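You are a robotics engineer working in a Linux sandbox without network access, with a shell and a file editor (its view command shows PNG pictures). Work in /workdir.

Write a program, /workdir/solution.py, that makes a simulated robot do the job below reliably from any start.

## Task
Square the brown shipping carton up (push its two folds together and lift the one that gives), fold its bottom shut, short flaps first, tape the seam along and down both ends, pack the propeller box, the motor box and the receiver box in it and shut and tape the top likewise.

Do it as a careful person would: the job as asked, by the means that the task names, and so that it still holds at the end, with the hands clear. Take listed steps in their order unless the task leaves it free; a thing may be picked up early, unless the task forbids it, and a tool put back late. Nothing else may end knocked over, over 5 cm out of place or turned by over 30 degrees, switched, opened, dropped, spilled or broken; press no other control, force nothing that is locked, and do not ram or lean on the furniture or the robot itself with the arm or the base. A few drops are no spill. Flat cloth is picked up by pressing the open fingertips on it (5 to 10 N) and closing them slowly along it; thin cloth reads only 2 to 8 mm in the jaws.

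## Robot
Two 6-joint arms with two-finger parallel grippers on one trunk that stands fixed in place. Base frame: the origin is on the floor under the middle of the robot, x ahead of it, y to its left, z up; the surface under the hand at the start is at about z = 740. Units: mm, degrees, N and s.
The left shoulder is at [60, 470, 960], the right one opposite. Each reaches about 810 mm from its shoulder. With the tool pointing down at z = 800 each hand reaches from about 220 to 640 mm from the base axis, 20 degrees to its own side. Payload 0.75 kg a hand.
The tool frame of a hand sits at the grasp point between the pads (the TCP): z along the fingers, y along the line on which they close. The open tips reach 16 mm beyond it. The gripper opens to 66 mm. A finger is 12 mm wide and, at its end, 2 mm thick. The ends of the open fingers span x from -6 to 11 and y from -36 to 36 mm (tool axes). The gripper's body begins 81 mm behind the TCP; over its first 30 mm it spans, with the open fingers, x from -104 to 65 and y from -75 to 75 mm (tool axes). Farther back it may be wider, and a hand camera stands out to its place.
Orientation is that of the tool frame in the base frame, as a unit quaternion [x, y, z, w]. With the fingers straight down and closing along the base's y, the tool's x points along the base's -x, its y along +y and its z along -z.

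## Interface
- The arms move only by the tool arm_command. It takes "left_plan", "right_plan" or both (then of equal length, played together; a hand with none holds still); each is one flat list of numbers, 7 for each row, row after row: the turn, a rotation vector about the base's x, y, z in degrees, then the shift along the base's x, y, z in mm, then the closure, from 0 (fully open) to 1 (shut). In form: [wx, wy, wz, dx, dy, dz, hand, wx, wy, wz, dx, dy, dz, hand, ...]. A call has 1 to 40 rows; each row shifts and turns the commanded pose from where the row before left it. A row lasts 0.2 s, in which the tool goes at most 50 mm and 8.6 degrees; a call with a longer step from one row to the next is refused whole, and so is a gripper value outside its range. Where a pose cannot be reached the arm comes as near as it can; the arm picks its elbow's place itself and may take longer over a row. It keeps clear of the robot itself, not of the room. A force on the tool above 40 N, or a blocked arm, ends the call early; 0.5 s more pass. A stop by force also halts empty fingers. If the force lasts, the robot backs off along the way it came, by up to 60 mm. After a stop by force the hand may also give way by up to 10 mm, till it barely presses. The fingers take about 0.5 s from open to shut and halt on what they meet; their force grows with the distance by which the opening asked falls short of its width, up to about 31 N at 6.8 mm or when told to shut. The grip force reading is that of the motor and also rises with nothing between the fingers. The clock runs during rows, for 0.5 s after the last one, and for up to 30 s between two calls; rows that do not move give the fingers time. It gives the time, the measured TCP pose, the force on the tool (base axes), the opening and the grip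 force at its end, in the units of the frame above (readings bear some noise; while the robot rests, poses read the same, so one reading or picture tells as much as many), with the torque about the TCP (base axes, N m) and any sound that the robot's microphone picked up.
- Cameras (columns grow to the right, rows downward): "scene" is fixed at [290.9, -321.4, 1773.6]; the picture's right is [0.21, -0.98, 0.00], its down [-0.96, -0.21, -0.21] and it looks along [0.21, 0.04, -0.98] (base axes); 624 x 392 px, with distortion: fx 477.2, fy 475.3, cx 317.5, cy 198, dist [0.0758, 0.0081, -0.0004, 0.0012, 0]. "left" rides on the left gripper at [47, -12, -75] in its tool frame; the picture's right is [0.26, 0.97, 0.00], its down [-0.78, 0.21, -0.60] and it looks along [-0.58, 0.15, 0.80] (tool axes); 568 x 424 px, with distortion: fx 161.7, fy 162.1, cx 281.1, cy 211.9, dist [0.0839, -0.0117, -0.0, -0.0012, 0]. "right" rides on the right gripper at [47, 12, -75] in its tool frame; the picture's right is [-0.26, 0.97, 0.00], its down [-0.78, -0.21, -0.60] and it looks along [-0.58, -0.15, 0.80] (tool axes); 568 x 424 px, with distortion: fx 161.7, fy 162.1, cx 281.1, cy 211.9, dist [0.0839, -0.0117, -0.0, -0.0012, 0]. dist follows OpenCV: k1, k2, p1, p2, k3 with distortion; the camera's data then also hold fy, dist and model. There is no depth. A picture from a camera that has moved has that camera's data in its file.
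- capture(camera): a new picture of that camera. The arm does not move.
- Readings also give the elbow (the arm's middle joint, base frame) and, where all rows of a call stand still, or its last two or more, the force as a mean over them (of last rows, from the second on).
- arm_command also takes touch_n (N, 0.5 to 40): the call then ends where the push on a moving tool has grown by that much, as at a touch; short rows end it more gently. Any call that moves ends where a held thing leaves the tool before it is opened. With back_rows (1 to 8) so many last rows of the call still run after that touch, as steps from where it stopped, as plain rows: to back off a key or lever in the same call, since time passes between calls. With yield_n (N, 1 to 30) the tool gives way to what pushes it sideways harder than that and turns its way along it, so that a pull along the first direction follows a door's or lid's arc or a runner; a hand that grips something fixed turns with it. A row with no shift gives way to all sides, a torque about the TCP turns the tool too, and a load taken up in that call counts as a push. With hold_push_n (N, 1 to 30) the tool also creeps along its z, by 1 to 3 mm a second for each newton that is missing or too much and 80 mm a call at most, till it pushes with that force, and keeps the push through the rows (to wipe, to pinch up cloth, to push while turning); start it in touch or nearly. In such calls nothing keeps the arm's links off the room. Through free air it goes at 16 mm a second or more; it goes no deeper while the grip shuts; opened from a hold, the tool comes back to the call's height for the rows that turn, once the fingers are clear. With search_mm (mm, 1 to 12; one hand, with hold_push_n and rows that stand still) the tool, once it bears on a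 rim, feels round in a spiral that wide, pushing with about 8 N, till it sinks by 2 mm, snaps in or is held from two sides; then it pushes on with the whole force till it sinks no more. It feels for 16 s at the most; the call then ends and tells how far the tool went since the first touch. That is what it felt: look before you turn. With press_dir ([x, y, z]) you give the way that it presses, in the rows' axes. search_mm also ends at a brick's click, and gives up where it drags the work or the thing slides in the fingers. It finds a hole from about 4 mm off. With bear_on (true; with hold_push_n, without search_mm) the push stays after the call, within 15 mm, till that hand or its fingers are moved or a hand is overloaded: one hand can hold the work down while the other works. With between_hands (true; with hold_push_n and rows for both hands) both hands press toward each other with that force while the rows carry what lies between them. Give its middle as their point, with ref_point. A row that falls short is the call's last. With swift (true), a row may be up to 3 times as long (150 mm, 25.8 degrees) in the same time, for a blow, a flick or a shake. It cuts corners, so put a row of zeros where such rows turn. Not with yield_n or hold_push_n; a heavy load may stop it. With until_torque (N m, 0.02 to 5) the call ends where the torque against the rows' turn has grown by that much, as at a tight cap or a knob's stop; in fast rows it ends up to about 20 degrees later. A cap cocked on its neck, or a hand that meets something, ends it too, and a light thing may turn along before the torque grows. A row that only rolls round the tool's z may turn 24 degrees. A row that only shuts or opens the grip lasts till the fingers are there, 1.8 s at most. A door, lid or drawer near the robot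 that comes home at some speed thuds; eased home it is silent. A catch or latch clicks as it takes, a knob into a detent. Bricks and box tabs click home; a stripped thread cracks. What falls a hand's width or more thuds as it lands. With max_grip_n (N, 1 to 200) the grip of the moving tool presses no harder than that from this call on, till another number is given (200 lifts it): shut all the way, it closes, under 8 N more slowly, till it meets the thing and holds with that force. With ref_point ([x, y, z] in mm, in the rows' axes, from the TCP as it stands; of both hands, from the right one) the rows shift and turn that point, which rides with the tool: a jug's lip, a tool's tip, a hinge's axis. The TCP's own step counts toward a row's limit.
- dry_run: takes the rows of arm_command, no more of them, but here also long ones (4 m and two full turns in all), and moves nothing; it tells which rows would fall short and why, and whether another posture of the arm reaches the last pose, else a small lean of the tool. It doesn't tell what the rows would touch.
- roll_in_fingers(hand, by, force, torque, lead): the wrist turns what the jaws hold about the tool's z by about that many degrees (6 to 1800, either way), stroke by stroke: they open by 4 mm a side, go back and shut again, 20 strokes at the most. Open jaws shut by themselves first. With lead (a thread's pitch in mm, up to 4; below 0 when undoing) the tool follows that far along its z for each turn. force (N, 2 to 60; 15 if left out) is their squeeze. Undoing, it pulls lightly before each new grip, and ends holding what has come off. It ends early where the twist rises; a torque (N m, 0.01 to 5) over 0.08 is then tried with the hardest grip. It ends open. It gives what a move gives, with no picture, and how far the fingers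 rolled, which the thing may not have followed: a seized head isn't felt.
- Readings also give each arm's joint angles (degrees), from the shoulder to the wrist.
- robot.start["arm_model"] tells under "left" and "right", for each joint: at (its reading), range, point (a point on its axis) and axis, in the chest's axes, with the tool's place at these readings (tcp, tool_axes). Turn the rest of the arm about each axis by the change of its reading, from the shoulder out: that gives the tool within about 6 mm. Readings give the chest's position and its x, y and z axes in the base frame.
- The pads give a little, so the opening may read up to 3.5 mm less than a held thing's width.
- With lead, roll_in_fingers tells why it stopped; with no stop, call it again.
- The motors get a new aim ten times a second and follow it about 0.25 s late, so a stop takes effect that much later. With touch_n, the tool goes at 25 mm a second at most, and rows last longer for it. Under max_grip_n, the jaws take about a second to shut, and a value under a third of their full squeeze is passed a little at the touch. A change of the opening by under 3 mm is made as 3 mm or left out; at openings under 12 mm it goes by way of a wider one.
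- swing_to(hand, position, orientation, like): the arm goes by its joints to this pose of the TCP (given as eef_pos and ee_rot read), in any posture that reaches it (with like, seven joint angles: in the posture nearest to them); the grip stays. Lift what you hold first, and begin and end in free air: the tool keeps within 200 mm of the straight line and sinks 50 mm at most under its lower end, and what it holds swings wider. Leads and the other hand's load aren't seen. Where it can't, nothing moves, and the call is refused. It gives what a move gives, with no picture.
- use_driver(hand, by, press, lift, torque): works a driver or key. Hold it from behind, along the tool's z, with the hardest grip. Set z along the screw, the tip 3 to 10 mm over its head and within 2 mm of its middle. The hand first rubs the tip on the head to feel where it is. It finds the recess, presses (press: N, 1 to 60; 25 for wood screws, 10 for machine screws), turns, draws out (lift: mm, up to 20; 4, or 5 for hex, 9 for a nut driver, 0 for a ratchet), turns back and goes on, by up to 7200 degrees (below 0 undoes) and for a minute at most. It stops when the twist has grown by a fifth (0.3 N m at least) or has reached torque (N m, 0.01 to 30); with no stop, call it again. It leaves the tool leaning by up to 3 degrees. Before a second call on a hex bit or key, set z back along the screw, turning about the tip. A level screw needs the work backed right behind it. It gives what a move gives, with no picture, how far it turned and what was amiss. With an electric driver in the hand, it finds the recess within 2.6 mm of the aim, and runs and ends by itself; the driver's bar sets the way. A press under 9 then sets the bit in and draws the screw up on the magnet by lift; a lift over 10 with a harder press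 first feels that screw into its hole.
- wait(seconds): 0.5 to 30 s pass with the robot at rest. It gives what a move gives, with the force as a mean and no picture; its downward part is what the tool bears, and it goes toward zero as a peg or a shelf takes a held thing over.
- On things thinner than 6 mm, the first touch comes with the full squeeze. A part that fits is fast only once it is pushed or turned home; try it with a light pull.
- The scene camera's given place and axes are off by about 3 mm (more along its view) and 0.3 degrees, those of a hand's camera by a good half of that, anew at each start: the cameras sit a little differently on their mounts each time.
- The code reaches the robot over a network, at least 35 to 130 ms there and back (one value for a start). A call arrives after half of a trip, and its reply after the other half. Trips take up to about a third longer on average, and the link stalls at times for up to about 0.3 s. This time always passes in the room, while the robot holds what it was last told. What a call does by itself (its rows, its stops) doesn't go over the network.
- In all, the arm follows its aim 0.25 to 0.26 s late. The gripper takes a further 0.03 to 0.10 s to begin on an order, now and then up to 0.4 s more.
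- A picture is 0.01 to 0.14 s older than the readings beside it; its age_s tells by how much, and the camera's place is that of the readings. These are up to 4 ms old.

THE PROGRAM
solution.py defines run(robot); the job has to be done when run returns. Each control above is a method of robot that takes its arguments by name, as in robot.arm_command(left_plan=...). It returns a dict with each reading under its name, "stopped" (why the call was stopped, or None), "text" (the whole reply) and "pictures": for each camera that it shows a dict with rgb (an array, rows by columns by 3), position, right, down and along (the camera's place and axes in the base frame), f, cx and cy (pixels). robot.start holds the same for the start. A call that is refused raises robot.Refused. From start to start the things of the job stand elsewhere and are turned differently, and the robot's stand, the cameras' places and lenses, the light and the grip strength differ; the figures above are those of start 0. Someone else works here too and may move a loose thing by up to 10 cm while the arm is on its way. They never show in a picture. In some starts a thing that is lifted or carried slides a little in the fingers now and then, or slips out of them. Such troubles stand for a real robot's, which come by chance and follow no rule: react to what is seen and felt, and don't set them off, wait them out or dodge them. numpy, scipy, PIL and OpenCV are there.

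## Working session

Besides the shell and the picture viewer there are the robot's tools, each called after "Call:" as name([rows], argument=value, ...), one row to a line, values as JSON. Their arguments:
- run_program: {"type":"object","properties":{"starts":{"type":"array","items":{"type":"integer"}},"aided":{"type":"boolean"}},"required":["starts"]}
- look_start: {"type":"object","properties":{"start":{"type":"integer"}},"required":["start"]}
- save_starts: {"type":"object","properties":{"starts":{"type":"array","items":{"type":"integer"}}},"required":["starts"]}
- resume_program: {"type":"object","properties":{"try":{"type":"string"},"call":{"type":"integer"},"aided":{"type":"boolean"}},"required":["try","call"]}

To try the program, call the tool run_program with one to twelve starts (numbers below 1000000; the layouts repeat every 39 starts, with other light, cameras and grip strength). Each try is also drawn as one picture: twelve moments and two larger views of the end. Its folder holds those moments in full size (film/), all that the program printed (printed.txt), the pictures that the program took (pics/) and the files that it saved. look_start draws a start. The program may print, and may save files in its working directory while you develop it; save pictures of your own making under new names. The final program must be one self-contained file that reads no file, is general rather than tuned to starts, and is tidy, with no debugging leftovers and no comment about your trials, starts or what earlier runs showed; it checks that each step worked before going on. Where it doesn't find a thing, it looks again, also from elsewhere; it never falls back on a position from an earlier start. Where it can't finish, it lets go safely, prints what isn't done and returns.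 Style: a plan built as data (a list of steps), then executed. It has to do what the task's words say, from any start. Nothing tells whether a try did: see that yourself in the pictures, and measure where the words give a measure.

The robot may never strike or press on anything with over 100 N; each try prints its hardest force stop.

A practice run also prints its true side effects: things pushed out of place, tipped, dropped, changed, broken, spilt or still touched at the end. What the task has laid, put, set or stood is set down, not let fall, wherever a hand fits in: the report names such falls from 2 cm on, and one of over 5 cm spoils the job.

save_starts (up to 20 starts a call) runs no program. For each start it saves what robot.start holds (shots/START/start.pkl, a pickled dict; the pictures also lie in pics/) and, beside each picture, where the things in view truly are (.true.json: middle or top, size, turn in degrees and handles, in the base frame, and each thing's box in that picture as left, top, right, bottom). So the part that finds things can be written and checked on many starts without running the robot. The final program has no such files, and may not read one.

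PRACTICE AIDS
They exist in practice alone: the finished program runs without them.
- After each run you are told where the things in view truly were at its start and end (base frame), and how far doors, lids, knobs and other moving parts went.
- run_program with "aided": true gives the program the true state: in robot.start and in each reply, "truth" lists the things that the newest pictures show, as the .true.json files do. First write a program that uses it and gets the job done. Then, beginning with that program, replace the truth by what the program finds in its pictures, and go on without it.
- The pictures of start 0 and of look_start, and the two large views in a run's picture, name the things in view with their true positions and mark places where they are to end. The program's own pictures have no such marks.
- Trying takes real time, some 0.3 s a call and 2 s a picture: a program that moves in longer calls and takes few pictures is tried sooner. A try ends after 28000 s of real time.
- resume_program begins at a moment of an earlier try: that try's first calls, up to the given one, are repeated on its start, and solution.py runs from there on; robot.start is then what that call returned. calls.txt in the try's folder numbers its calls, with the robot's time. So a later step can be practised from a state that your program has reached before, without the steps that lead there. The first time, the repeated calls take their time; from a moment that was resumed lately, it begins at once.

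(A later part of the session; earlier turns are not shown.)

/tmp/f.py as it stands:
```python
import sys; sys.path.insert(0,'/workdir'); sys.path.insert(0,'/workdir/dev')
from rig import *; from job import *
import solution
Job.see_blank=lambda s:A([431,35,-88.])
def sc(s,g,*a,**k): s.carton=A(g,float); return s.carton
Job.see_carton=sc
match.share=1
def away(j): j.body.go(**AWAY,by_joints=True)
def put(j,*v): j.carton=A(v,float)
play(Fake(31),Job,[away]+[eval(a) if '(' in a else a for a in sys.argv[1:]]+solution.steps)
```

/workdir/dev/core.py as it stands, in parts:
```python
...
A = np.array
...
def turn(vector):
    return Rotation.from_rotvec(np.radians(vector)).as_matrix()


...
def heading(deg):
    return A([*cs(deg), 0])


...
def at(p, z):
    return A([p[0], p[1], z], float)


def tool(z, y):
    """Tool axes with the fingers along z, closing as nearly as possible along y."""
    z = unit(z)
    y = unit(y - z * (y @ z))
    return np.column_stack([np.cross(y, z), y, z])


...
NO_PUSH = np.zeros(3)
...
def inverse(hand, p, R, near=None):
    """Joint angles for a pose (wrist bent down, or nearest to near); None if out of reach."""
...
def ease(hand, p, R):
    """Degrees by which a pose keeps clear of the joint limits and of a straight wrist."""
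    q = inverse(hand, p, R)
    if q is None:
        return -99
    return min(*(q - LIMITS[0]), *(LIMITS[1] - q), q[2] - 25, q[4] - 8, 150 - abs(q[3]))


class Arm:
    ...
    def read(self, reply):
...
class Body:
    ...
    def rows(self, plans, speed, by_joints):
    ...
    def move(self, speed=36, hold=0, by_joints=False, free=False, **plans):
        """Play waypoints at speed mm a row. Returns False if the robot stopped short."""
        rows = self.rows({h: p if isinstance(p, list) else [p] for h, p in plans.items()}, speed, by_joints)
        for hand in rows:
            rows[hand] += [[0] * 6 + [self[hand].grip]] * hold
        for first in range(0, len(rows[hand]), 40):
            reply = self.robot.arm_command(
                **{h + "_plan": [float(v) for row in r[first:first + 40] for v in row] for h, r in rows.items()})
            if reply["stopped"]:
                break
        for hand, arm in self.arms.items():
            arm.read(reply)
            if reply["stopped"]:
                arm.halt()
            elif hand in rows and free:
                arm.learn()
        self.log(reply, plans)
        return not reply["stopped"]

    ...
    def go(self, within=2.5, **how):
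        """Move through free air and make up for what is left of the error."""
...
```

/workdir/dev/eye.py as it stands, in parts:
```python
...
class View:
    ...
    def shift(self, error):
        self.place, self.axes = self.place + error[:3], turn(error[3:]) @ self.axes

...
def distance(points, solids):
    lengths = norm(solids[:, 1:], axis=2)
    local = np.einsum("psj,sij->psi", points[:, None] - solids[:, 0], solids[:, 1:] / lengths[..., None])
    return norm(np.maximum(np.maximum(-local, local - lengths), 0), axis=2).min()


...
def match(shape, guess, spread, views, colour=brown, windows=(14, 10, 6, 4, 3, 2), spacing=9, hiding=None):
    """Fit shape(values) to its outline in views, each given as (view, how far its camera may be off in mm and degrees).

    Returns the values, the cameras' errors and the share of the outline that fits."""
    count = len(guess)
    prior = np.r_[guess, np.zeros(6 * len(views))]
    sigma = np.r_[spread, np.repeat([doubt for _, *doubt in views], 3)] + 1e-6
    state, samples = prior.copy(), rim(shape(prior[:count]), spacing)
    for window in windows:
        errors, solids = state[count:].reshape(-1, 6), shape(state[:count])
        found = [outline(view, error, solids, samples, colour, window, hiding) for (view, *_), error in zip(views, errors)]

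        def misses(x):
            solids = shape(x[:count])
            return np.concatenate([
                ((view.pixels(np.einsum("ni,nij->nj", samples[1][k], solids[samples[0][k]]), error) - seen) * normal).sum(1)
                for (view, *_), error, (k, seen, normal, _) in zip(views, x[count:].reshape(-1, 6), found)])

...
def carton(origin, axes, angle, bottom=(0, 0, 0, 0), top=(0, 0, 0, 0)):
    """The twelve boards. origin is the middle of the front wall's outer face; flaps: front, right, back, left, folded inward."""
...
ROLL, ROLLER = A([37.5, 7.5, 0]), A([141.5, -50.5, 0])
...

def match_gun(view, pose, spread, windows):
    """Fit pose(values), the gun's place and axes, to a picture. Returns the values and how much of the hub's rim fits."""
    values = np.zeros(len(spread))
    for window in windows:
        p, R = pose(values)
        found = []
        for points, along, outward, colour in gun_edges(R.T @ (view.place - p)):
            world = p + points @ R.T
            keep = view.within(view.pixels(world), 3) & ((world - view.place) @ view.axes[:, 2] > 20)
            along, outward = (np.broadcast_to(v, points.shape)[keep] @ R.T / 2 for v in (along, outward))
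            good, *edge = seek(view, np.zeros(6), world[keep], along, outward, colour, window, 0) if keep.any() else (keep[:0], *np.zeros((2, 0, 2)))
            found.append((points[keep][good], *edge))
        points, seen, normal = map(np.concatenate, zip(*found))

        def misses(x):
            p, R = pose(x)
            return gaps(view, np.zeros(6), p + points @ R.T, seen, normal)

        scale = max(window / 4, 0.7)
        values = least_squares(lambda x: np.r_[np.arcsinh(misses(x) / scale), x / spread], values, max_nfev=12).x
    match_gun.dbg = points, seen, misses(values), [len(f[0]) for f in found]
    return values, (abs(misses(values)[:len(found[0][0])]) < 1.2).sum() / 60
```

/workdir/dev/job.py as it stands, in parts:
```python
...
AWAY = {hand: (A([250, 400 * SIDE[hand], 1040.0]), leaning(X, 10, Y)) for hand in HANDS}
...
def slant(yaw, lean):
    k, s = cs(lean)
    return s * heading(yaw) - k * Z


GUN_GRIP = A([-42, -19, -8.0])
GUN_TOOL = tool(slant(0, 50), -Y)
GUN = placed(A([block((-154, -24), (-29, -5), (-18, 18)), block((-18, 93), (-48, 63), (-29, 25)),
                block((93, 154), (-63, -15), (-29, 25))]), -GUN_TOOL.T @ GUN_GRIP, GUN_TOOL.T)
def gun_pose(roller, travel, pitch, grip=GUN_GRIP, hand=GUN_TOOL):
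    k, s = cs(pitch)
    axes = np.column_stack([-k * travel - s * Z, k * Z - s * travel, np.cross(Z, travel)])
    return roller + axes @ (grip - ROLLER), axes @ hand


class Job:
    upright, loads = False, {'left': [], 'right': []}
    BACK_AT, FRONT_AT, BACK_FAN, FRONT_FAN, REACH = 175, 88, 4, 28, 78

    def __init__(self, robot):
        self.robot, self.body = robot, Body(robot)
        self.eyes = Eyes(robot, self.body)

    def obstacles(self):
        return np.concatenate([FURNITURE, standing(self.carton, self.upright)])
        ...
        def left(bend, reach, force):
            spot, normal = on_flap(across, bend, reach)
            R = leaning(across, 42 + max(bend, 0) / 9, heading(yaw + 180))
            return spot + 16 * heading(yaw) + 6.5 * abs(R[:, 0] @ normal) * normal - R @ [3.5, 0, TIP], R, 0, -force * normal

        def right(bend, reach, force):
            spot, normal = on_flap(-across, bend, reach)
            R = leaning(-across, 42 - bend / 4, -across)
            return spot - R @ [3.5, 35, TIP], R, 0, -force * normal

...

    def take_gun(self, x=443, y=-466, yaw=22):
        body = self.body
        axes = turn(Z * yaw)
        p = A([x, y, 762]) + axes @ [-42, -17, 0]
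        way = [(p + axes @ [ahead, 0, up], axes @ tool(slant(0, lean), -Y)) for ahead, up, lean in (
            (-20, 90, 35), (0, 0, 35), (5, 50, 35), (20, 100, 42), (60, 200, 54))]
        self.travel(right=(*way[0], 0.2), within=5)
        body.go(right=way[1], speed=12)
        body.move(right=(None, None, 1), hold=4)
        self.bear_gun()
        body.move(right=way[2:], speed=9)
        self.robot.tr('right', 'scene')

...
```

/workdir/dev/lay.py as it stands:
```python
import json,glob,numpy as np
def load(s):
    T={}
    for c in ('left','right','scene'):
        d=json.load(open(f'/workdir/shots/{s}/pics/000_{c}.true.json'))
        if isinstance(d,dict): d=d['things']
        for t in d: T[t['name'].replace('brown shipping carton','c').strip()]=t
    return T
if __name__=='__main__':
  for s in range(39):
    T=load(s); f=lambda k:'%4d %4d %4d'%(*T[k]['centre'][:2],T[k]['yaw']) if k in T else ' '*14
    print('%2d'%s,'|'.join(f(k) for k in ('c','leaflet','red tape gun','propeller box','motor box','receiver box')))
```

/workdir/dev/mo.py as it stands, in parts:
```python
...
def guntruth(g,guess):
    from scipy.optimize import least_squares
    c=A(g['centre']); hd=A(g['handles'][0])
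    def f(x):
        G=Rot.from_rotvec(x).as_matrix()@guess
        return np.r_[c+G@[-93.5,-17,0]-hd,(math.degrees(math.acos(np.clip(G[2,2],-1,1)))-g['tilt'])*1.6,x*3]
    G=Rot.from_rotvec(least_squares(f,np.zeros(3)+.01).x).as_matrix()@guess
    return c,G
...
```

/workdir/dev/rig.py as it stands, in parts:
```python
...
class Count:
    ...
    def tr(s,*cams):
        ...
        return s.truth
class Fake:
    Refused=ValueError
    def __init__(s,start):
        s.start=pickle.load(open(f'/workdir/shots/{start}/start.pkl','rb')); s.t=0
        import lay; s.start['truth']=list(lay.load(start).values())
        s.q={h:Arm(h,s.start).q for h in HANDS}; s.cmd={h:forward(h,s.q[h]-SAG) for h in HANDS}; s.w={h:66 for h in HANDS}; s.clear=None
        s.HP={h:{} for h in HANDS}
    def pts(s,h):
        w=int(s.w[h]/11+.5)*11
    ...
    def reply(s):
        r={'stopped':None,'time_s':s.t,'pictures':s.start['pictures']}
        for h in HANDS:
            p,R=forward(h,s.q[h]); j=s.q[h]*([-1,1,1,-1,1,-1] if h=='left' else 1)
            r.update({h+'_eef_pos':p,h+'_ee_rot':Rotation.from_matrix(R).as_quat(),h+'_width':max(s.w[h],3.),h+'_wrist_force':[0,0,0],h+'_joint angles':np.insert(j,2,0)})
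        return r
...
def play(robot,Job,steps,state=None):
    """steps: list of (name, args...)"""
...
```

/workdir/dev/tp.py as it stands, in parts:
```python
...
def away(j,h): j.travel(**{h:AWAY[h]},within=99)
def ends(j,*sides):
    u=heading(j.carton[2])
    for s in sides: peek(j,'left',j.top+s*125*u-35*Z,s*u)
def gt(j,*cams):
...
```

View /workdir/v/a.png

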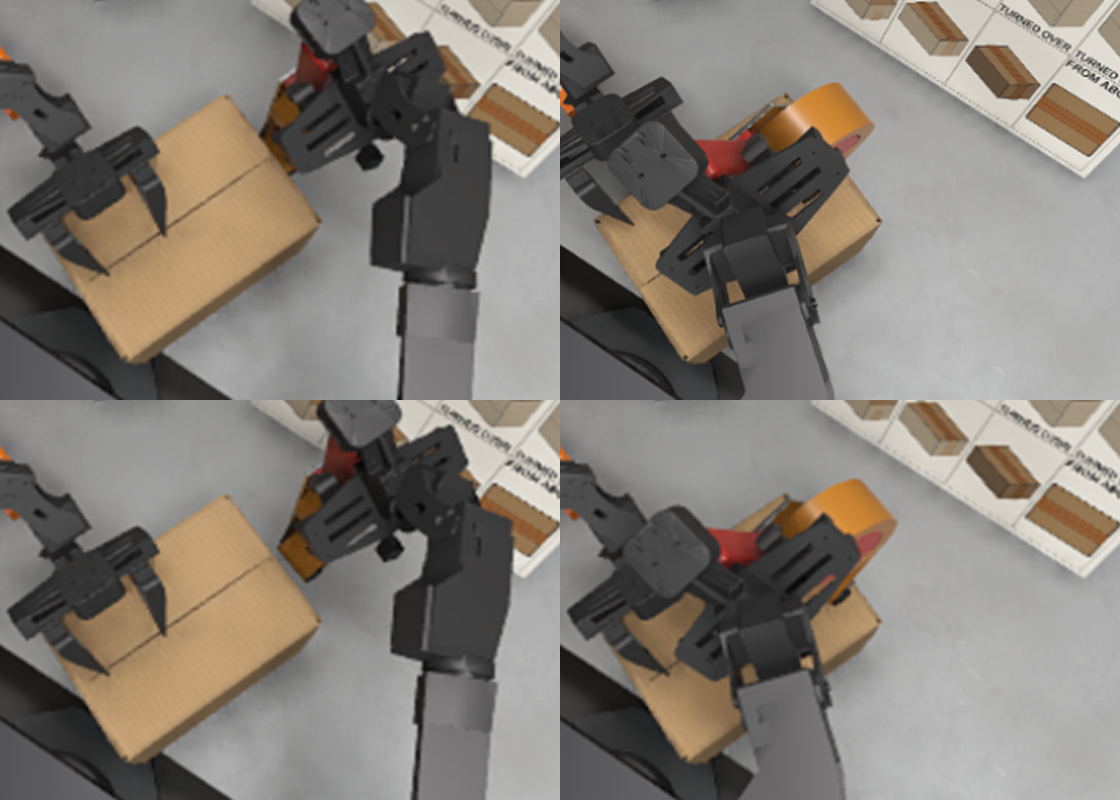

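```bash
cd /workdir; python3 - <<'E'
s=open('dev/job.py').read()
s=s.replace("GUN_GRIP = A([-42, -19, -8.0])","GUN_GRIP = A([-53, -18, -6.0])")
s=s.replace('''class Job:
''','''# The roller's way over the carton: along the seam, above the top, the gun's pitch, the push along and the push up.
START_WALL = [(-135, -60, 88, 6, 0), (-135, -40, 86, 6, 0), (-135, -22, 82, 6, 0), (-135, -8, 76, 5, 0), (-133, 6, 68, 2.5, 0),
              (-116, 14, 61, 1.5, 0), (-106, 9, 60, 2, -5), (-94, 9, 60, 3, -10), (-90, 9, 60, 0, -3)]
SEAM = [(-80, 9, 52, 3, -10), (-50, 9, 42, 3, -10), (-15, 9, 38, 3, -10), (20, 9, 36, 3, -10), (55, 9, 35, 3, -10),
        (88, 9, 34, 3, -10), (112, 9, 33, 3, -9)]
END_WALL = [(130, 6, 32, 2, -4), (140, -4, 30, 0, -2), (135, -14, 30, -5, -2), (135, -34, 30, -7, -2), (135, -58, 30, -7, -2)]
CUT = [(135, -58, 44, -7, 0), (138, -58, 56, -7, 0), (143, -58, 68, -6, 0)]


class Job:
''')
i=s.index('    def take_gun')
s=s[:i]+'''    def gun_way(self, place, grip):
        axes = turn(Z * place[2])
        p = at(place, 762) + axes @ [grip, -17, 0]
        return [(p + axes @ [ahead, 0, up], axes @ tool(slant(0, lean), -Y)) for ahead, up, lean in (
            (-20, 90, 35), (0, 0, 35), (5, 50, 35), (20, 100, 42), (60, 200, 54))]

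    def take_gun(self, x=443, y=-466, yaw=22):
        body = self.body
        self.gun_place = x, y, yaw
        way = self.gun_way(self.gun_place, -42)
        self.travel(right=(*way[0], 0.2), within=5)
        body.go(right=way[1], speed=12)
        body.move(right=(None, None, 1), hold=4)
        self.bear_gun()
        body.move(right=way[2:], speed=9)
        self.feel_gun()

    def bear_gun(self):
        arm = self.body["right"]
        arm.weight, arm.point = (-GUN_TOOL.T @ GUN_GRIP, 6 * Z), GUN_TOOL.T @ (ROLLER - GUN_GRIP)
        self.loads, self.slip = {"left": [], "right": [GUN]}, np.zeros(6)

    def feel_gun(self):
        """See how the gun sits in the fingers. Returns where its roller is."""
        arm, view = self.body["right"], self.eyes.look("right")

        def pose(slip):
            axes = arm.R @ (turn(slip[3:]) @ GUN_TOOL).T
            return arm.p - axes @ (GUN_GRIP + slip[:3]), axes

        slip, share = match_gun(view, pose, self.slip, A([8, 1.5, 6, 4, 10, 5.0]), (40, 25, 12, 6, 3, 2))
        if share > 0.15:
            self.slip = slip
        p, axes = pose(self.slip)
        self.robot.gun(p, axes, slip, share)
        return p + axes @ ROLLER

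    def roller_at(self, along, up, pitch, forward_push=0, upward_push=0):
        travel = heading(self.carton[2])
        roller = self.top + along * travel + up * Z + self.drift * np.cross(Z, travel)
        pose = gun_pose(roller, travel, pitch, GUN_GRIP + self.slip[:3], turn(self.slip[3:]) @ GUN_TOOL)
        return *pose, None, forward_push * travel + upward_push * Z

    def roll(self, way):
        """Lead the roller along a way, keeping it on the seam. Returns what was heard."""
        heard = []
        for step in way:
            self.body.move(right=self.roller_at(*step), speed=8)
            heard.append(self.body.heard)
            self.drift -= 0.6 * (self.feel_gun() - self.top) @ heading(self.carton[2] + 90)
        return heard

    def tape(self):
        body, self.drift = self.body, 0
        self.travel(right=self.roller_at(-160, -60, 88), within=3)
        self.feel_gun()
        body.go(right=self.roller_at(-146, -60, 88), speed=8)
        self.roll(START_WALL)
        aside = -66 * heading(self.carton[2] + 90) - 30 * heading(self.carton[2])
        body.move(left=[body.shift("left", *step) for step in (
            (0, None, NO_PUSH), (18 * Z,), (18 * Z + aside,), (aside,), (aside, None, -14 * Z))], speed=14)
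        self.roll(SEAM + END_WALL)
        for step in CUT:
            if "snap" in self.roll([step])[0]:
                break
        body.move(right=self.roller_at(170, -50, 50), speed=10)
        self.robot.tr()
        body.move(left=[body.shift("left", 0, None, NO_PUSH), body.shift("left", 60 * Z + aside / 2)], speed=20)

    def return_gun(self):
        body, arm = self.body, self.body["right"]
        way = self.gun_way(self.gun_place, -42)
        self.travel(right=way[-1])
        body.move(right=way[-2:0:-1], speed=9)
        arm.weight, arm.point, self.loads["right"] = (NO_PUSH, NO_PUSH), NO_PUSH, []
        body.move(right=(None, None, 0.2), hold=3)
        body.move(right=way[0], speed=15)
        self.travel(right=AWAY["right"], within=99)
        print('   ', self.robot.tr().get('red tape gun'))
'''
open('dev/job.py','w').write(s)
s=open('dev/eye.py').read()
s=s.replace("def match_gun(view, pose, spread, windows):","def match_gun(view, pose, values, spread, windows):").replace("    values = np.zeros(len(spread))\n    for window in windows:\n        p, R = pose","    for window in windows:\n        p, R = pose")
open('dev/eye.py','w').write(s)
s=open('dev/core.py').read()
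s=s.replace('''        for first in range(0, len(rows[hand]), 40):''','''        self.heard = ""
        for first in range(0, len(rows[hand]), 40):''').replace('''            if reply["stopped"]:
                break''','''            self.heard += str(reply.get("heard") or "")
            if reply["stopped"]:
                break''')
open('dev/core.py','w').write(s)
s=open('dev/rig.py').read()
s=s.replace("class Fake:","""    def gun(s,p,axes,slip,share):
        import mo,job as J; job=Count.job; t=heading(job.carton[2]); B=A([t,np.cross(Z,t),Z]); top=getattr(job,'top',Z); out='      ro %s slip %s %.2f'%((B@(p+axes@J.ROLLER-top)).round(),slip.round(),share)
        g=s.truth.pop('red tape gun',None); c=s.truth.get('c')
        if g and c and not isinstance(s.r,Fake):
            cc,G=mo.guntruth(g,axes); t=heading(c['yaw']); B=A([t,np.cross(Z,t),Z]); top=at(A(c['centre'])+86.75*B[1],top[2])
            out+=' true %s psi %.0f cant %.0f'%((B@(cc+G@J.ROLLER-top)).round(),math.degrees(math.atan2(-G[2,0],G[2,1])),math.degrees(G[2,2]))
        print(out.replace('. ',' ').replace('.]',']'))
class Fake:""")
s=s.replace("""out=f"[{self.robot.n} {reply['time_s']:.0f}s] {(reply['stopped'] or '')[:60]}{[(k[:22],v) for k,v in reply.items() if 'reach' in k or 'short' in k or 'sound' in k or 'heard' in k] or ''}\"""","""out=f"[{self.robot.n} {reply['time_s']:.0f}s] {(reply['stopped'] or '')[:60]}{self.heard}{[(k[:22],v) for k,v in reply.items() if 'reach' in k or 'short' in k] or ''}\"""")
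open('dev/rig.py','w').write(s)
E
cat > solution.py <<'E'
import sys; sys.path.insert(0,'/workdir/dev')
from tp import *
def look(j): ends(j,1,-1); away(j,'left'); j.robot.tr()
steps=['fold_long',seetop,'take_gun','tape','return_gun',look]
def run(robot):
    play(robot,Job,steps,'059_start31/142.pkl')
E
sed -i 's/^match.share=1/match.share=1\nimport job; job.match_gun=lambda v,p,x,*a:(x,1)/' /tmp/f.py
python3 /tmp/f.py "(put,370,-100,-200,88,-5,95,-5,95)" | grep -E "==|hh|Err|Trou|File" | tail -n +24 | cut -c1-90 | awk 'NR%2==0 || /==|Err|Trou|File/'
```

```text
== tape
        hh 168 plat 99 tab 173 thing 999 r[ 24  24  63  30  64 -53] q6>30
        hh 153 plat 99 tab 173 thing 999 r[ 25  22  67  29  62 -53] q6>62
        hh 127 plat 99 tab 173 thing 999 r[ 28  17  71  29  62 -51] q6>62
        hh 124 plat 99 tab 173 thing 999 r[ 34   9  78  19  56 -47] q6>55
        hh 88 plat 99 tab 173 thing 999 r[ 47  -1  91  -7  43 -31] q6>43
        hh 47 plat 99 tab 173 thing 999 r[ 52  -1  94 -12  43 -23] q6>42
        hh 36 plat 101 tab 173 thing 999 l[-44  37  76 -54  59  92] q6>53
        hh 55 plat 139 tab 173 thing 999 r[ 75  -2 107 -57  45  18] q6>40
        hh 95 plat 139 tab 173 thing 999 r[ 90   3 106 -67  59  31] q6>54
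        hh 142 plat 139 tab 173 thing 999 r[101   9  99 -67  69  34] q6>65
        hh 185 plat 139 tab 173 thing 999 r[106  14  94 -69  75  35] q6>74
        hh 178 plat 139 tab 173 thing 999 r[106  16  97 -73  77  38] q6>77
        hh 168 plat 112 tab 173 thing 999 r[105  20 100 -75  75  45] q6>74
        hh 126 plat 139 tab 173 thing 999 r[ 90   2 104 -56  56  33] q6>55
        hh 121 plat 139 tab 173 thing 999 r[102   8  98 -59  64  38] q6>49
== return_gun
        hh 361 plat 127 tab 196 thing 999 r[-14  -6 134  83  29  75] q6>29
        hh 433 plat 68 tab 18 thing 999 r[-16  23 142 120  24  25] q6>24
        hh 313 plat 69 tab 115 thing 999 r[ 24 -36 127  -5  81  25] q6>26
== look
        hh 236 plat 44 tab 139 thing 999 l[-103   45   79   76  100  -98] q6>70
  File "/workdir/solution.py", line 3, in look
  File "/workdir/dev/tp.py", line 36, in ends
  File "/workdir/dev/tp.py", line 30, in peek
  File "/workdir/dev/job.py", line 145, in travel
ValueError: not enough values to unpack (expected at least 2, got 0)
```

```bash
cd /workdir; sed -i "s/for s in sides: peek(j,'left',j.top+s\*125\*u-35\*Z,s\*u)/for s in sides: h=HANDS[s<0]; peek(j,h,j.top+s*125*u-35*Z,s*u); away(j,h)/" dev/tp.py;  python3 /tmp/f.py "(put,370,-100,-200,88,-5,95,-5,95)" | grep -E "==|hh|Err|Trou|File" | tail -n 6 | cut -c1-90
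```

```text
== look
        hh 236 plat 44 tab 139 thing 999 l[-103   45   79   76  100  -98] q6>70
        hh 272 plat 60 tab 155 thing 999 l[-24 -36 126   4  81 -25] q6>81
        hh 522 plat 209 tab 155 thing 999 r[  25   46   52    5   68 -163] q6>67
        hh 522 plat 213 tab 168 thing 999 r[ 24 -36 126  -4  81  25] q6>68
        hh 644 plat 214 tab 309 thing 999 l[-24 -36 126   4  81 -25] q6>81
```

Call:
resume_program(try="059_start31", call=142, aided=true)

```text
start 31: the program ran to its end; ended at 353 s after 99 calls; force stops 0; side effects: none; picture: runs/066_start31/film.png
truly, at the start (base frame, mm): brown shipping carton middle [416.0, -46.0, 742.0], turned -87.0 degrees; propeller box middle [431.0, 207.0, 757.0], turned -108.0 degrees; brown shipping carton inside top [371.0, -48.0, 828.0], turned -87.0 degrees; motor box middle [327.0, 258.0, 760.0], turned 94.0 degrees; receiver box middle [642.0, 177.0, 755.0], turned 137.0 degrees; brown shipping carton left bottom flap middle [324.0, -15.0, 749.0], turned to 0.0 degrees (shut 90.0, open 0.0); brown shipping carton front bottom flap middle [322.0, -50.0, 742.0], turned to 0.0 degrees (shut 90.0, open 0.0); brown shipping carton left wall middle [414.0, -11.0, 749.0], turned to 2.0 degrees (shut 90.0, open 0.0); brown shipping carton back bottom flap middle [330.0, -220.0, 752.0], turned to 0.0 degrees (shut 90.0, open 0.0); brown shipping carton left top flap middle [504.0, -6.0, 749.0], turned to 0.0 degrees (shut 90.0, open 0.0); brown shipping carton back wall middle [424.0, -215.0, 752.0], turned to 178.0 degrees (shut 90.0, open 0.0); brown shipping carton front top flap middle [510.0, -41.0, 742.0], turned to 0.0 degrees (shut 90.0, open 0.0); brown shipping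 carton back top flap middle [518.0, -211.0, 752.0], turned to 0.0 degrees (shut 90.0, open 0.0)
truly, at the end (base frame, mm): brown shipping carton middle [399.0, -21.0, 876.0], turned 160.0 degrees; propeller box middle [430.0, 234.0, 757.0], turned -109.0 degrees; brown shipping carton inside top [369.0, -102.0, 921.0], turned 160.0 degrees; motor box middle [327.0, 258.0, 760.0], turned 94.0 degrees; receiver box middle [642.0, 177.0, 755.0], turned 137.0 degrees; brown shipping carton back wall middle [333.0, -181.0, 876.0], turned to 92.2 degrees (shut 90.0, open 0.0); brown shipping carton back bottom flap middle [348.0, -141.0, 927.0], turned to 90.2 degrees (shut 90.0, open 0.0); brown shipping carton back top flap middle [333.0, -181.0, 783.0], turned to 0.5 degrees (shut 90.0, open 0.0); brown shipping carton right bottom flap middle [292.0, -75.0, 919.0], turned to 95.1 degrees (shut 90.0, open 0.0); brown shipping carton left bottom flap middle [440.0, -127.0, 921.0], turned to 93.6 degrees (shut 90.0, open 0.0); red tape gun middle [457.0, -458.0, 769.0], turned 21.0 degrees; brown shipping carton right wall middle [252.0, -59.0, 876.0], turned to 87.8 degrees (shut 90.0, open 0.0); brown shipping carton front bottom flap middle [384.0, -61.0, 927.0], turned to 90.3 degrees (shut 90.0, open 0.0); brown shipping carton left wall middle [480.0, -144.0, 876.0], turned to 87.8 degrees (shut 90.0, open 0.0); brown shipping carton right top flap middle [253.0, -59.0, 787.0], turned to 1.1 degrees (shut 90.0, open 0.0)
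truly, parts that move: brown shipping carton left bottom flap turns from 90 (shut) to 0 (open) degrees: 0 at the start, 0 to 95.8 on the way, 93.6 at the end; brown shipping carton front bottom flap turns from 90 (shut) to 0 (open) degrees: 0 at the start, -1.3 to 90.4 on the way, 90.3 at the end; brown shipping carton left wall turns from 90 (shut) to 0 (open) degrees: 2 at the start, 2 to 87.8 on the way, 87.8 at the end; brown shipping carton back bottom flap turns from 90 (shut) to 0 (open) degrees: 0 at the start, -27.4 to 90.4 on the way, 90.2 at the end; brown shipping carton left top flap turns from 90 (shut) to 0 (open) degrees: 0 at the start, -1 to 0 on the way, -0.9 at the end; brown shipping carton back wall turns from 90 (shut) to 0 (open) degrees: 178 at the start, 92.2 to 178 on the way, 92.2 at the end; brown shipping carton front top flap turns from 90 (shut) to 0 (open) degrees: 0 at the start, 0 to 1.6 on the way, 0.5 at the end; brown shipping carton back top flap turns from 90 (shut) to 0 (open) degrees: 0 at the start, -0.5 to 0.8 on the way, 0.5 at the end
```

```bash
cd /workdir; W=130 dev/L sed -n '/== seetop/,$p' | grep -v route; python3 - <<'E'
import cv2,glob,numpy as np
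d=sorted(glob.glob('runs/*'))[-1]
f=sorted(glob.glob(d+'/pics/*left.png')); r=sorted(glob.glob(d+'/pics/*right.png')); g=sorted(glob.glob(d+'/pics/*scene.png'))
ims=[cv2.imread(x) for x in (f[-1],r[-1])]+[cv2.resize(cv2.imread(g[-1])[130:342,150:434],(568,424))]
cv2.imwrite('v/a.png',np.hstack(ims))
E
```

```text
/workdir/runs/066_start31sed: -e expression #1, char 3: unterminated address regex
```

View /workdir/v/a.png

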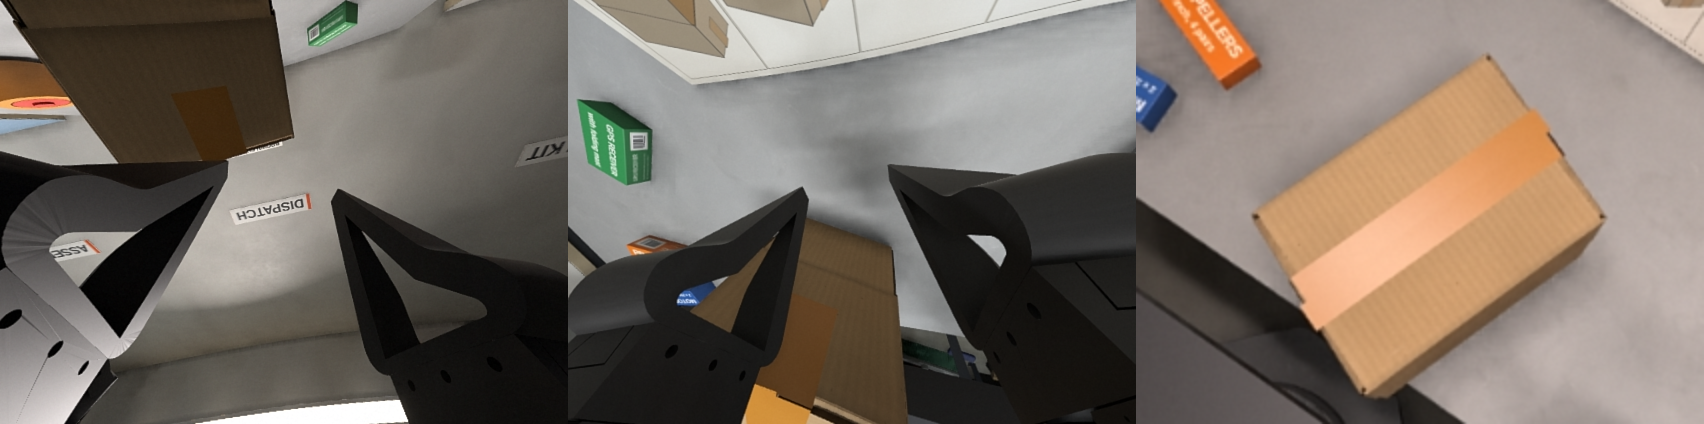

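```bash
cd /workdir; sed -n '/== seetop/,$p' runs/066_start31/log.txt | grep -v route | cut -c1-120 | sed 's/ r\[[^]]*\]//; s/ R p\[[^]]*\]//' | awk '/^\[/{printf "%s",$0; getline n; if (n ~ /^      ro/) print " " n; else {print ""; print n}; next} {print}' | tr -s ' '; cp dev/job.py dev/job_066.py
```

```text
== seetop
 carton [ 369.2 -97.7 -200.4 87.8 90. 90. 90. 90. ] 0.78
 true [('c inside', {'name': 'brown shipping carton inside', 'top': [369.0, -102.0, 921.0], 'size': [228.0, 158.0], '
 saved 164
== take_gun
[165 234s] e[1 2 -1] F[2 0 3] w53
[166 236s] e[1 -2 0] F[-4 1 5] w53
[167 236s] e[0 -1 -1] F[5 -2 -8] w53
[168 238s] e[-2 0 -1] F[5 -3 -2] w22
[169 243s] e[0 2 0] F[0 -1 -10] w22 ro [-383 206 63] slip [-2 -0 -6 0 1 -2] 0.47 true [-377 217 61] psi -81 cant 57
 saved 170
== tape
[171 252s] e[-4 4 2] F[-14 -5 -9] w22
[172 253s] e[2 -2 1] F[-14 -6 -8] w22
[173 254s] e[1 -1 0] F[-14 -6 -9] w22 ro [-159 1 -60] slip [-2 -1 -4 -1 2 -1] 0.40 true [-151 2 -59] psi 90 cant 1
[175 255s] e[1 1 -9] F[18 8 -1] w22
[176 256s] e[0 0 -2] F[3 1 -10] w21
[177 257s] e[-3 4 0] F[20 5 -1] w22 ro [-141 -3 -68] slip [-9 -1 -4 -1 2 -4] 0.35 true [-133 -2 -68] psi 86 cant -0
[179 259s] rip e[-3 4 -1] F[7 -1 -11] w22 ro [-136 -0 -38] slip [-6 2 -7 0 1 -5] 0.37 true [-134 -3 -40] psi 83 cant -1
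[181 260s] e[-3 3 0] F[10 0 -8] w22 ro [-136 -1 -22] slip [-5 2 -7 0 1 -5] 0.35 true [-136 -5 -25] psi 80 cant 0
[183 262s] rip e[-3 4 1] F[19 6 1] w22 ro [-132 6 -5] slip [-3 3 -7 2 3 -4] 0.38 true [-134 -4 -10] psi 75 cant 0
[185 264s] e[-3 2 4] F[14 7 1] w22 ro [-136 -12 5] slip [-10 -0 -4 -1 2 -4] 0.37 true [-129 -12 5] psi 68 cant -2
[187 266s] e[-5 4 4] F[11 9 0] w22 ro [-101 1 14] slip [-10 -1 -4 -0 2 -2] 0.32 true [-93 1 14] psi 64 cant -0
[189 267s] e[-7 4 2] F[7 9 4] w22 ro [-96 3 10] slip [-10 -1 -4 -0 2 -2] 0.32 true [-88 1 10] psi 61 cant -0
[191 268s] rip e[-9 3 1] F[5 4 5] w22 ro [-86 3 10] slip [-10 -1 -4 -1 2 -2] 0.35 true [-76 2 9] psi 60 cant 1
[193 269s] e[-3 -4 4] F[-2 -3 -9] w22 ro [-87 6 12] slip [-10 -1 -4 -0 2 -2] 0.32 true [-78 4 12] psi 61 cant -0
[195 273s] L p[367 -28 945] e[1 2 -4] F[-2 3 17] w66
[196 275s] e[-9 2 0] F[6 6 7] w22
 ro [-74 -2 11] slip [-10 -1 -4 -0 2 -2] 0.33 true [-65 -4 10] psi 52 cant 1
[198 277s] rip e[-7 0 -3] F[2 1 8] w22 ro [-50 1 13] slip [-9 0 -4 -0 2 -5] 0.35 true [-41 -5 9] psi 40 cant 1
[200 279s] rip e[-7 -1 -3] F[0 -8 1] w23 ro [-17 1 13] slip [-10 2 -4 -1 2 -8] 0.37 true [-6 -3 10] psi 36 cant 2
[202 281s] rip e[-8 -1 -1] F[1 -7 2] w23 ro [22 1 14] slip [-10 2 -4 -1 2 -8] 0.37 true [32 -6 10] psi 35 cant 2
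[204 282s] rip e[-6 -2 0] F[2 -9 3] w23 ro [55 -0 14] slip [-9 2 -4 -1 2 -8] 0.42 true [64 -7 11] psi 34 cant 3
[206 284s] rip e[-6 -2 0] F[2 -9 2] w23 ro [88 -1 15] slip [-9 2 -4 -1 2 -8] 0.40 true [97 -7 10] psi 33 cant 3
[208 286s] rip e[-15 -2 -4] F[0 -8 -9] w22 ro [145 4 -18] slip [-14 -1 -2 -1 3 0] 0.25 true [165 -0 -31] psi 46 cant 1
[210 288s] e[-7 -3 -1] F[3 -10 -7] w22 ro [142 -0 -2] slip [-13 -2 -2 -1 2 0] 0.27 true [155 -6 -7] psi 36 cant -0
[212 289s] e[1 -3 3] F[3 -10 -6] w22 ro [141 -1 -4] slip [-14 -2 -2 -1 3 0] 0.25 true [154 -8 -10] psi 32 cant -0
[214 290s] e[12 -2 0] F[-6 12 -5] w22 ro [125 -3 -16] slip [-14 -2 -2 -1 3 0] 0.27 true [140 -9 -23] psi 33 cant -1
[216 292s] rip e[13 -4 3] F[-4 1 -2] w22 ro [126 1 -36] slip [-13 -2 -2 -1 3 1] 0.25 true [139 -6 -42] psi 33 cant -1
[218 293s] e[12 -4 3] F[-5 2 0] w22 ro [124 1 -58] slip [-14 -1 -2 -1 4 0] 0.22 true [139 -6 -65] psi 33 cant -1
[220 295s] e[14 -3 3] F[-6 12 -6] w22 ro [124 -2 -57] slip [-13 -1 -1 -2 5 1] 0.20 true [138 -9 -60] psi 47 cant -1
[222 297s] snap e[12 -3 6] F[-6 15 -4] w23 ro [131 -3 -53] slip [-12 -1 -2 -2 5 2] 0.23 true [144 -11 -56] psi 59 cant -2
[224 299s] e[-1 -3 6] F[2 -10 -7] w23
 truth [399.0, -21.0, 876.0] 160.0 90 BBF=90 fBF=90 LBF=94 RBF=95 BW=92 LW=88 RW=88
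 roller [200. -30. 883.] [182.1 -4.4 -48.5] psi 52 cant -2 tcp [-62. -14. -7.] slip [-3. 5. 4.]
[226 301s] L p[392 -4 1003] e[1 0 -6] F[1 -2 -5] w66
 saved 226
== return_gun
[228 311s] e[2 -2 7] F[1 -1 1] w22
[229 317s] e[2 1 4] F[-3 2 5] w22
[230 318s] e[-3 1 -2] F[2 0 3] w53
[231 320s] e[-3 3 -2] F[2 0 -5] w53
[232 326s] e[-3 -1 0] F[0 0 -5] w53
 truth [399.0, -21.0, 876.0] 160.0 90 BBF=90 fBF=90 LBF=94 RBF=95 BW=92 LW=88 RW=88
 {'name': 'red tape gun', 'centre': [457.0, -458.0, 769.0], 'size': [307.0, 125.0, 58.0], 'yaw': 21.0, 'tilt': 0, 'fo
 saved 233
== look
 peek 44.967289900323465
[234 334s] L p[137 -3 940] e[-3 1 -3] F[0 -1 3] w66
 truth [399.0, -21.0, 876.0] 160.0 90 BBF=90 fBF=90 LBF=94 RBF=95 BW=92 LW=88 RW=88
[236 339s] L p[249 402 1044] e[-1 2 4] F[3 -2 4] w66
 peek 43.923246010333976
[237 345s] e[-2 3 -7] F[-16 -6 -2] w53
 truth [399.0, -21.0, 876.0] 160.0 90 BBF=90 fBF=90 LBF=94 RBF=95 BW=92 LW=88
[239 352s] e[0 -2 1] F[6 1 3] w53
[240 353s] L p[250 401 1040] e[0 1 0] F[-1 0 5] w66
 truth [399.0, -21.0, 876.0] 160.0 90 BBF=90 fBF=90 LBF=94 RBF=95 BW=92 LW=88 RW=88
 saved 241
```

```bash
cd /workdir; cat > /tmp/t1.py <<'E'
import sys; sys.path.insert(0,'/workdir/dev')
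from tp import *
def spin(hand,x,y,yaw,z,angle,tilt=9):
    n=SIDE[hand]*heading(yaw+90)   # inward
    R=turn(angle*heading(yaw+90))@tool(n,np.cross(n,Z))
    assert abs(R[2,0]-cs(angle)[0])<1e-6,R
    R=R@turn(Y*tilt*cs(angle)[0])
    return A([x,y,z])-n*(88.5+16),R
print(spin('left',370,-100,160,855,0)[1],spin('left',370,-100,160,855,180)[1])
for x in (340,380,420):
 for y in (-100,-40,30):
  out=[]
  for yaw in (140,150,160,170,180,190,200,210,220):
    best=[]
    for sense in (1,-1):
      w=99
      for hand in HANDS:
        last=None
        for z,a in [(855,0)]+[(930,a) for a in range(0,181,20)]+[(816,180)]:
            p,R=spin(hand,x,y,yaw,z,a*sense); q=inverse(hand,p,R)
            w=min(w,ease(hand,p,R),distance(p+HAND_SKIN@R.T,FURNITURE[:1]),*( [161-q[2],q[2]-45] if q is not None else []))
            if q is None: break
            if last is not None and abs(q-last).max()>100: w=min(w,-50)
            last=q
      best.append(w)
    out.append('%3.0f/%3.0f'%tuple(best))
  print(x,y,*out)
E
python3 /tmp/t1.py; python3 dev/lay.py
```

```text
[[ 0.1 -0.9 -0.3]
 [ 0.1  0.3 -0.9]
 [ 1.   0.   0.2]] [[-0.1  0.9 -0.3]
 [-0.1 -0.3 -0.9]
 [-1.   0.   0.2]]
340 -100 -99/-99 -50/-50 -50/-50 -50/-50  -3/-50  -5/-50 -25/-50 -50/-50 -50/-50
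340 -40 -50/-50 -50/-50 -50/-50 -50/-50  -0/-50  -1/-50 -19/-50 -50/-50 -50/-50
340 30 -50/-50 -50/-50 -18/-50  -2/-50   1/-50 -50/-50 -50/-50 -50/-50 -50/-50
380 -100 -99/-99 -50/-50 -50/-50 -50/-50   4/-50   0/-50 -19/-50 -50/-50 -50/-50
380 -40 -99/-99 -50/-50 -50/-50  -2/-50   6/-50   3/-50 -13/-50 -50/-50 -50/-50
380 30 -50/-50 -50/-50 -12/-50   2/-50   7/-50  -1/-50 -50/-50 -50/-50 -99/-99
420 -100 -99/-99 -99/-99 -50/-50   1/-50   7/-50   6/-50 -13/-50 -50/-50 -50/-50
420 -40 -99/-99 -50/-50  -3/-50   4/-50  10/-50   7/-50  -7/-50 -27/-50 -99/-99
420 30 -99/-99 -26/-50  -6/-50   7/-50  10/-50   4/-50  -2/-50 -50/-50 -99/-99
 0  500 -244  -83|              |              | 535  101 -159| 435  -39   26| 573  -38   43
 1               | 768 -207  -92| 469 -577  -13| 562    2  134| 302  178   98| 421  115  -75
 2  258 -121  -90| 692 -157  -99|              | 397  203 -120| 384   37  -34| 506  179   78
 3  435 -105  -90|              | 454 -546   10| 366  231  173| 383  107  136| 547  195   80
 4  358 -122  -87|              |              | 416  124  -74| 606   73  113| 527  243   96
 5  362 -232  -94| 635 -267  -91| 430 -654   -4| 382    4 -169| 323  141  172| 560   62  -45
 6               |              |              | 485  119   67| 343  237   54| 508  262  -89
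 7  358  -87  -90|              |              | 438  136  -81| 307  244 -111| 588  163  159
 8  373 -100  -83|              | 442 -481   -2| 433  250   83| 303  112 -103| 563  161   32
 9  385 -105  -90| 764 -190  -90| 404 -546   10| 475  112  -89| 356  182  141| 572  143  165
10  385 -105  -90|              |              | 390  145  -94| 300  200   53| 486  185 -112
11  385 -155  -90|              |              | 352  101 -176| 560   49  -13| 532  158  -23
12  294 -168  -80| 688 -273  -94| 448 -584   -2| 337  178 -175| 315   19  -15| 489   26  166
13               |              |              | 380   19  176| 617   86  -80| 528  121  110
14               | 714 -290  -90| 354 -646   10| 340   45  -94| 250   88  174| 457  116  125
15               |              |              | 469  169  -21| 322  -17   43| 492    5  -28
16  445 -147  -95|              |              | 420   72   91| 560  254  120| 617   50   80
17  466 -110  -71|              |              | 450   97   18| 419  249 -151| 604  183  -37
18  421 -167 -111|              |              | 399  107   74| 306  102   93| 524   64 -119
19  388 -232  -64| 742 -264  -86|              | 390  180  -94| 323  -34   45| 631   69 -146
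20  369   26  -88| 751 -116  -73|              | 461  244   28| 336  242   80| 619  235 -159
21               |              | 442 -565    8| 563   48  -73| 343   32   65| 571  180 -161
22  336  -79 -102|              | 475 -531  -15| 423  168   67| 226  160 -127| 558  172  -63
23  435 -155  -90|              | 454 -596   10| 389   32 -167| 342  157   57| 540   30 -108
24  400 -160  -94|              |              | 335   30    0| 320  174   79| 479  129  -58
25  496  -22  -94|              |              | 405  236 -135| 308   76 -116| 609  184  -19
26  459  -86  -75|              |              | 460  173  167| 307  135  -66| 650  148    3
27               |              |              | 384  261  -29| 317  114   51| 652  129   80
28  292 -133  -76|              |              | 397  110  -96| 302  191   69| 511   20  180
29  435 -155  -90|              |              | 376  180    4| 456   53   74| 642   71  -21
30  434 -237 -124|              |              | 404   62  -57| 296   14  -94| 587   74   39
31  416  -46  -87|              |              | 431  207 -108| 327  258   94| 642  177  137
32               |              |              | 370  -14  135| 412  165  -30| 542  161  -66
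33  388 -110  -74|              |              | 333  144 -135| 518  236  153| 558   74  175
34               | 756 -202  -95| 557 -583   34| 536   84   -4| 310   94  -62| 563  183  -37
35  327 -186  -90| 710 -172  -89|              | 414  185   87| 315   72   92| 497   21  102
36               |              |              | 655  156  -73| 520   51   27| 526  170  171
37  412 -127  -75|              |              | 481  236  -87| 380  141  101| 542   84   57
38               |              |              | 473  -43   79| 351   70  -85| 576  -28  -62
```

```bash
cd /workdir; sed -i 's/R=R@turn(Y\*tilt\*cs/R=R@turn(-Y*tilt*cs/; /^print(spin/d' /tmp/t1.py; cat >> /tmp/t1.py <<'E'
for st in ((370,-100,160),(400,-40,180)):
  for hand in HANDS:
    print(st,hand,*[inverse(hand,*spin(hand,*st,z,a)).round() for z,a in ((855,0),(930,0),(930,90),(930,180),(816,180))])
E
python3 /tmp/t1.py
```

```text
340 -100 -50/-50 -50/-50 -50/-50 -50/-50   3/-50  -2/-50 -24/-50 -50/-50 -50/-50
340 -40 -50/-50 -50/-50 -50/-50  -2/-50   6/-50   3/-50 -18/-50 -50/-50 -50/-50
340 30 -50/-50 -50/-50 -17/-50   2/-50   7/-50  -1/-50 -50/-50 -50/-50 -50/-50
380 -100 -99/-99 -50/-50 -50/-50   1/-50  10/-50   5/-50 -17/-50 -50/-50 -50/-50
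380 -40 -50/-50 -50/-50  -3/-50   4/-50  12/-50   7/-50 -10/-50 -50/-50 -50/-50
380 30 -50/-50 -50/-50  -9/-50   7/-50  13/-50   4/-50  -2/-50 -24/-50 -50/-50
420 -100 -99/-99 -99/-99  -1/-50   7/-50  17/-50  11/-50 -10/-50 -50/-50 -50/-50
420 -40 -99/-99 -15/-50   2/-50   9/-50  19/-50  13/-50  -4/-50 -26/-50 -50/-50
420 30 -99/-99 -25/-50  -3/-50  12/-50  19/-50  10/-50   2/-50 -16/-50 -99/-99
(370, -100, 160) left [-35.  54.  77. -93.  73. -49.] [-35.  45.  79. -91.  73. -57.] [-34.  49.  79. -99.  79.  39.] [-35.  45.  79. -91.  73. 123.] [-35.  60.  75. -94.  73. 134.]
(370, -100, 160) right [ 23.  31. 145. 132.  79.   3.] [ 23.  12. 148. 128.  68.  16.] [ 22.  20. 148. 132.  82. -81.] [  23.   12.  148.  128.   68. -164.] [ 23.  41. 142. 133.  83. 177.]
(400, -40, 180) left [ -31.   42.  107. -113.   66.  -29.] [ -31.   30.  109. -109.   63.  -39.] [ -31.   35.  109. -116.   72.   58.] [ -31.   30.  109. -109.   63.  141.] [ -31.   48.  105. -115.   68.  156.]
(400, -40, 180) right [ 21.  39. 116. 105.  73.  25.] [ 21.  26. 118. 102.  71.  36.] [ 20.  31. 117. 108.  80. -60.] [  21.   26.  118.  102.   71. -144.] [  21.   46.  113.  106.   74. -160.]
```

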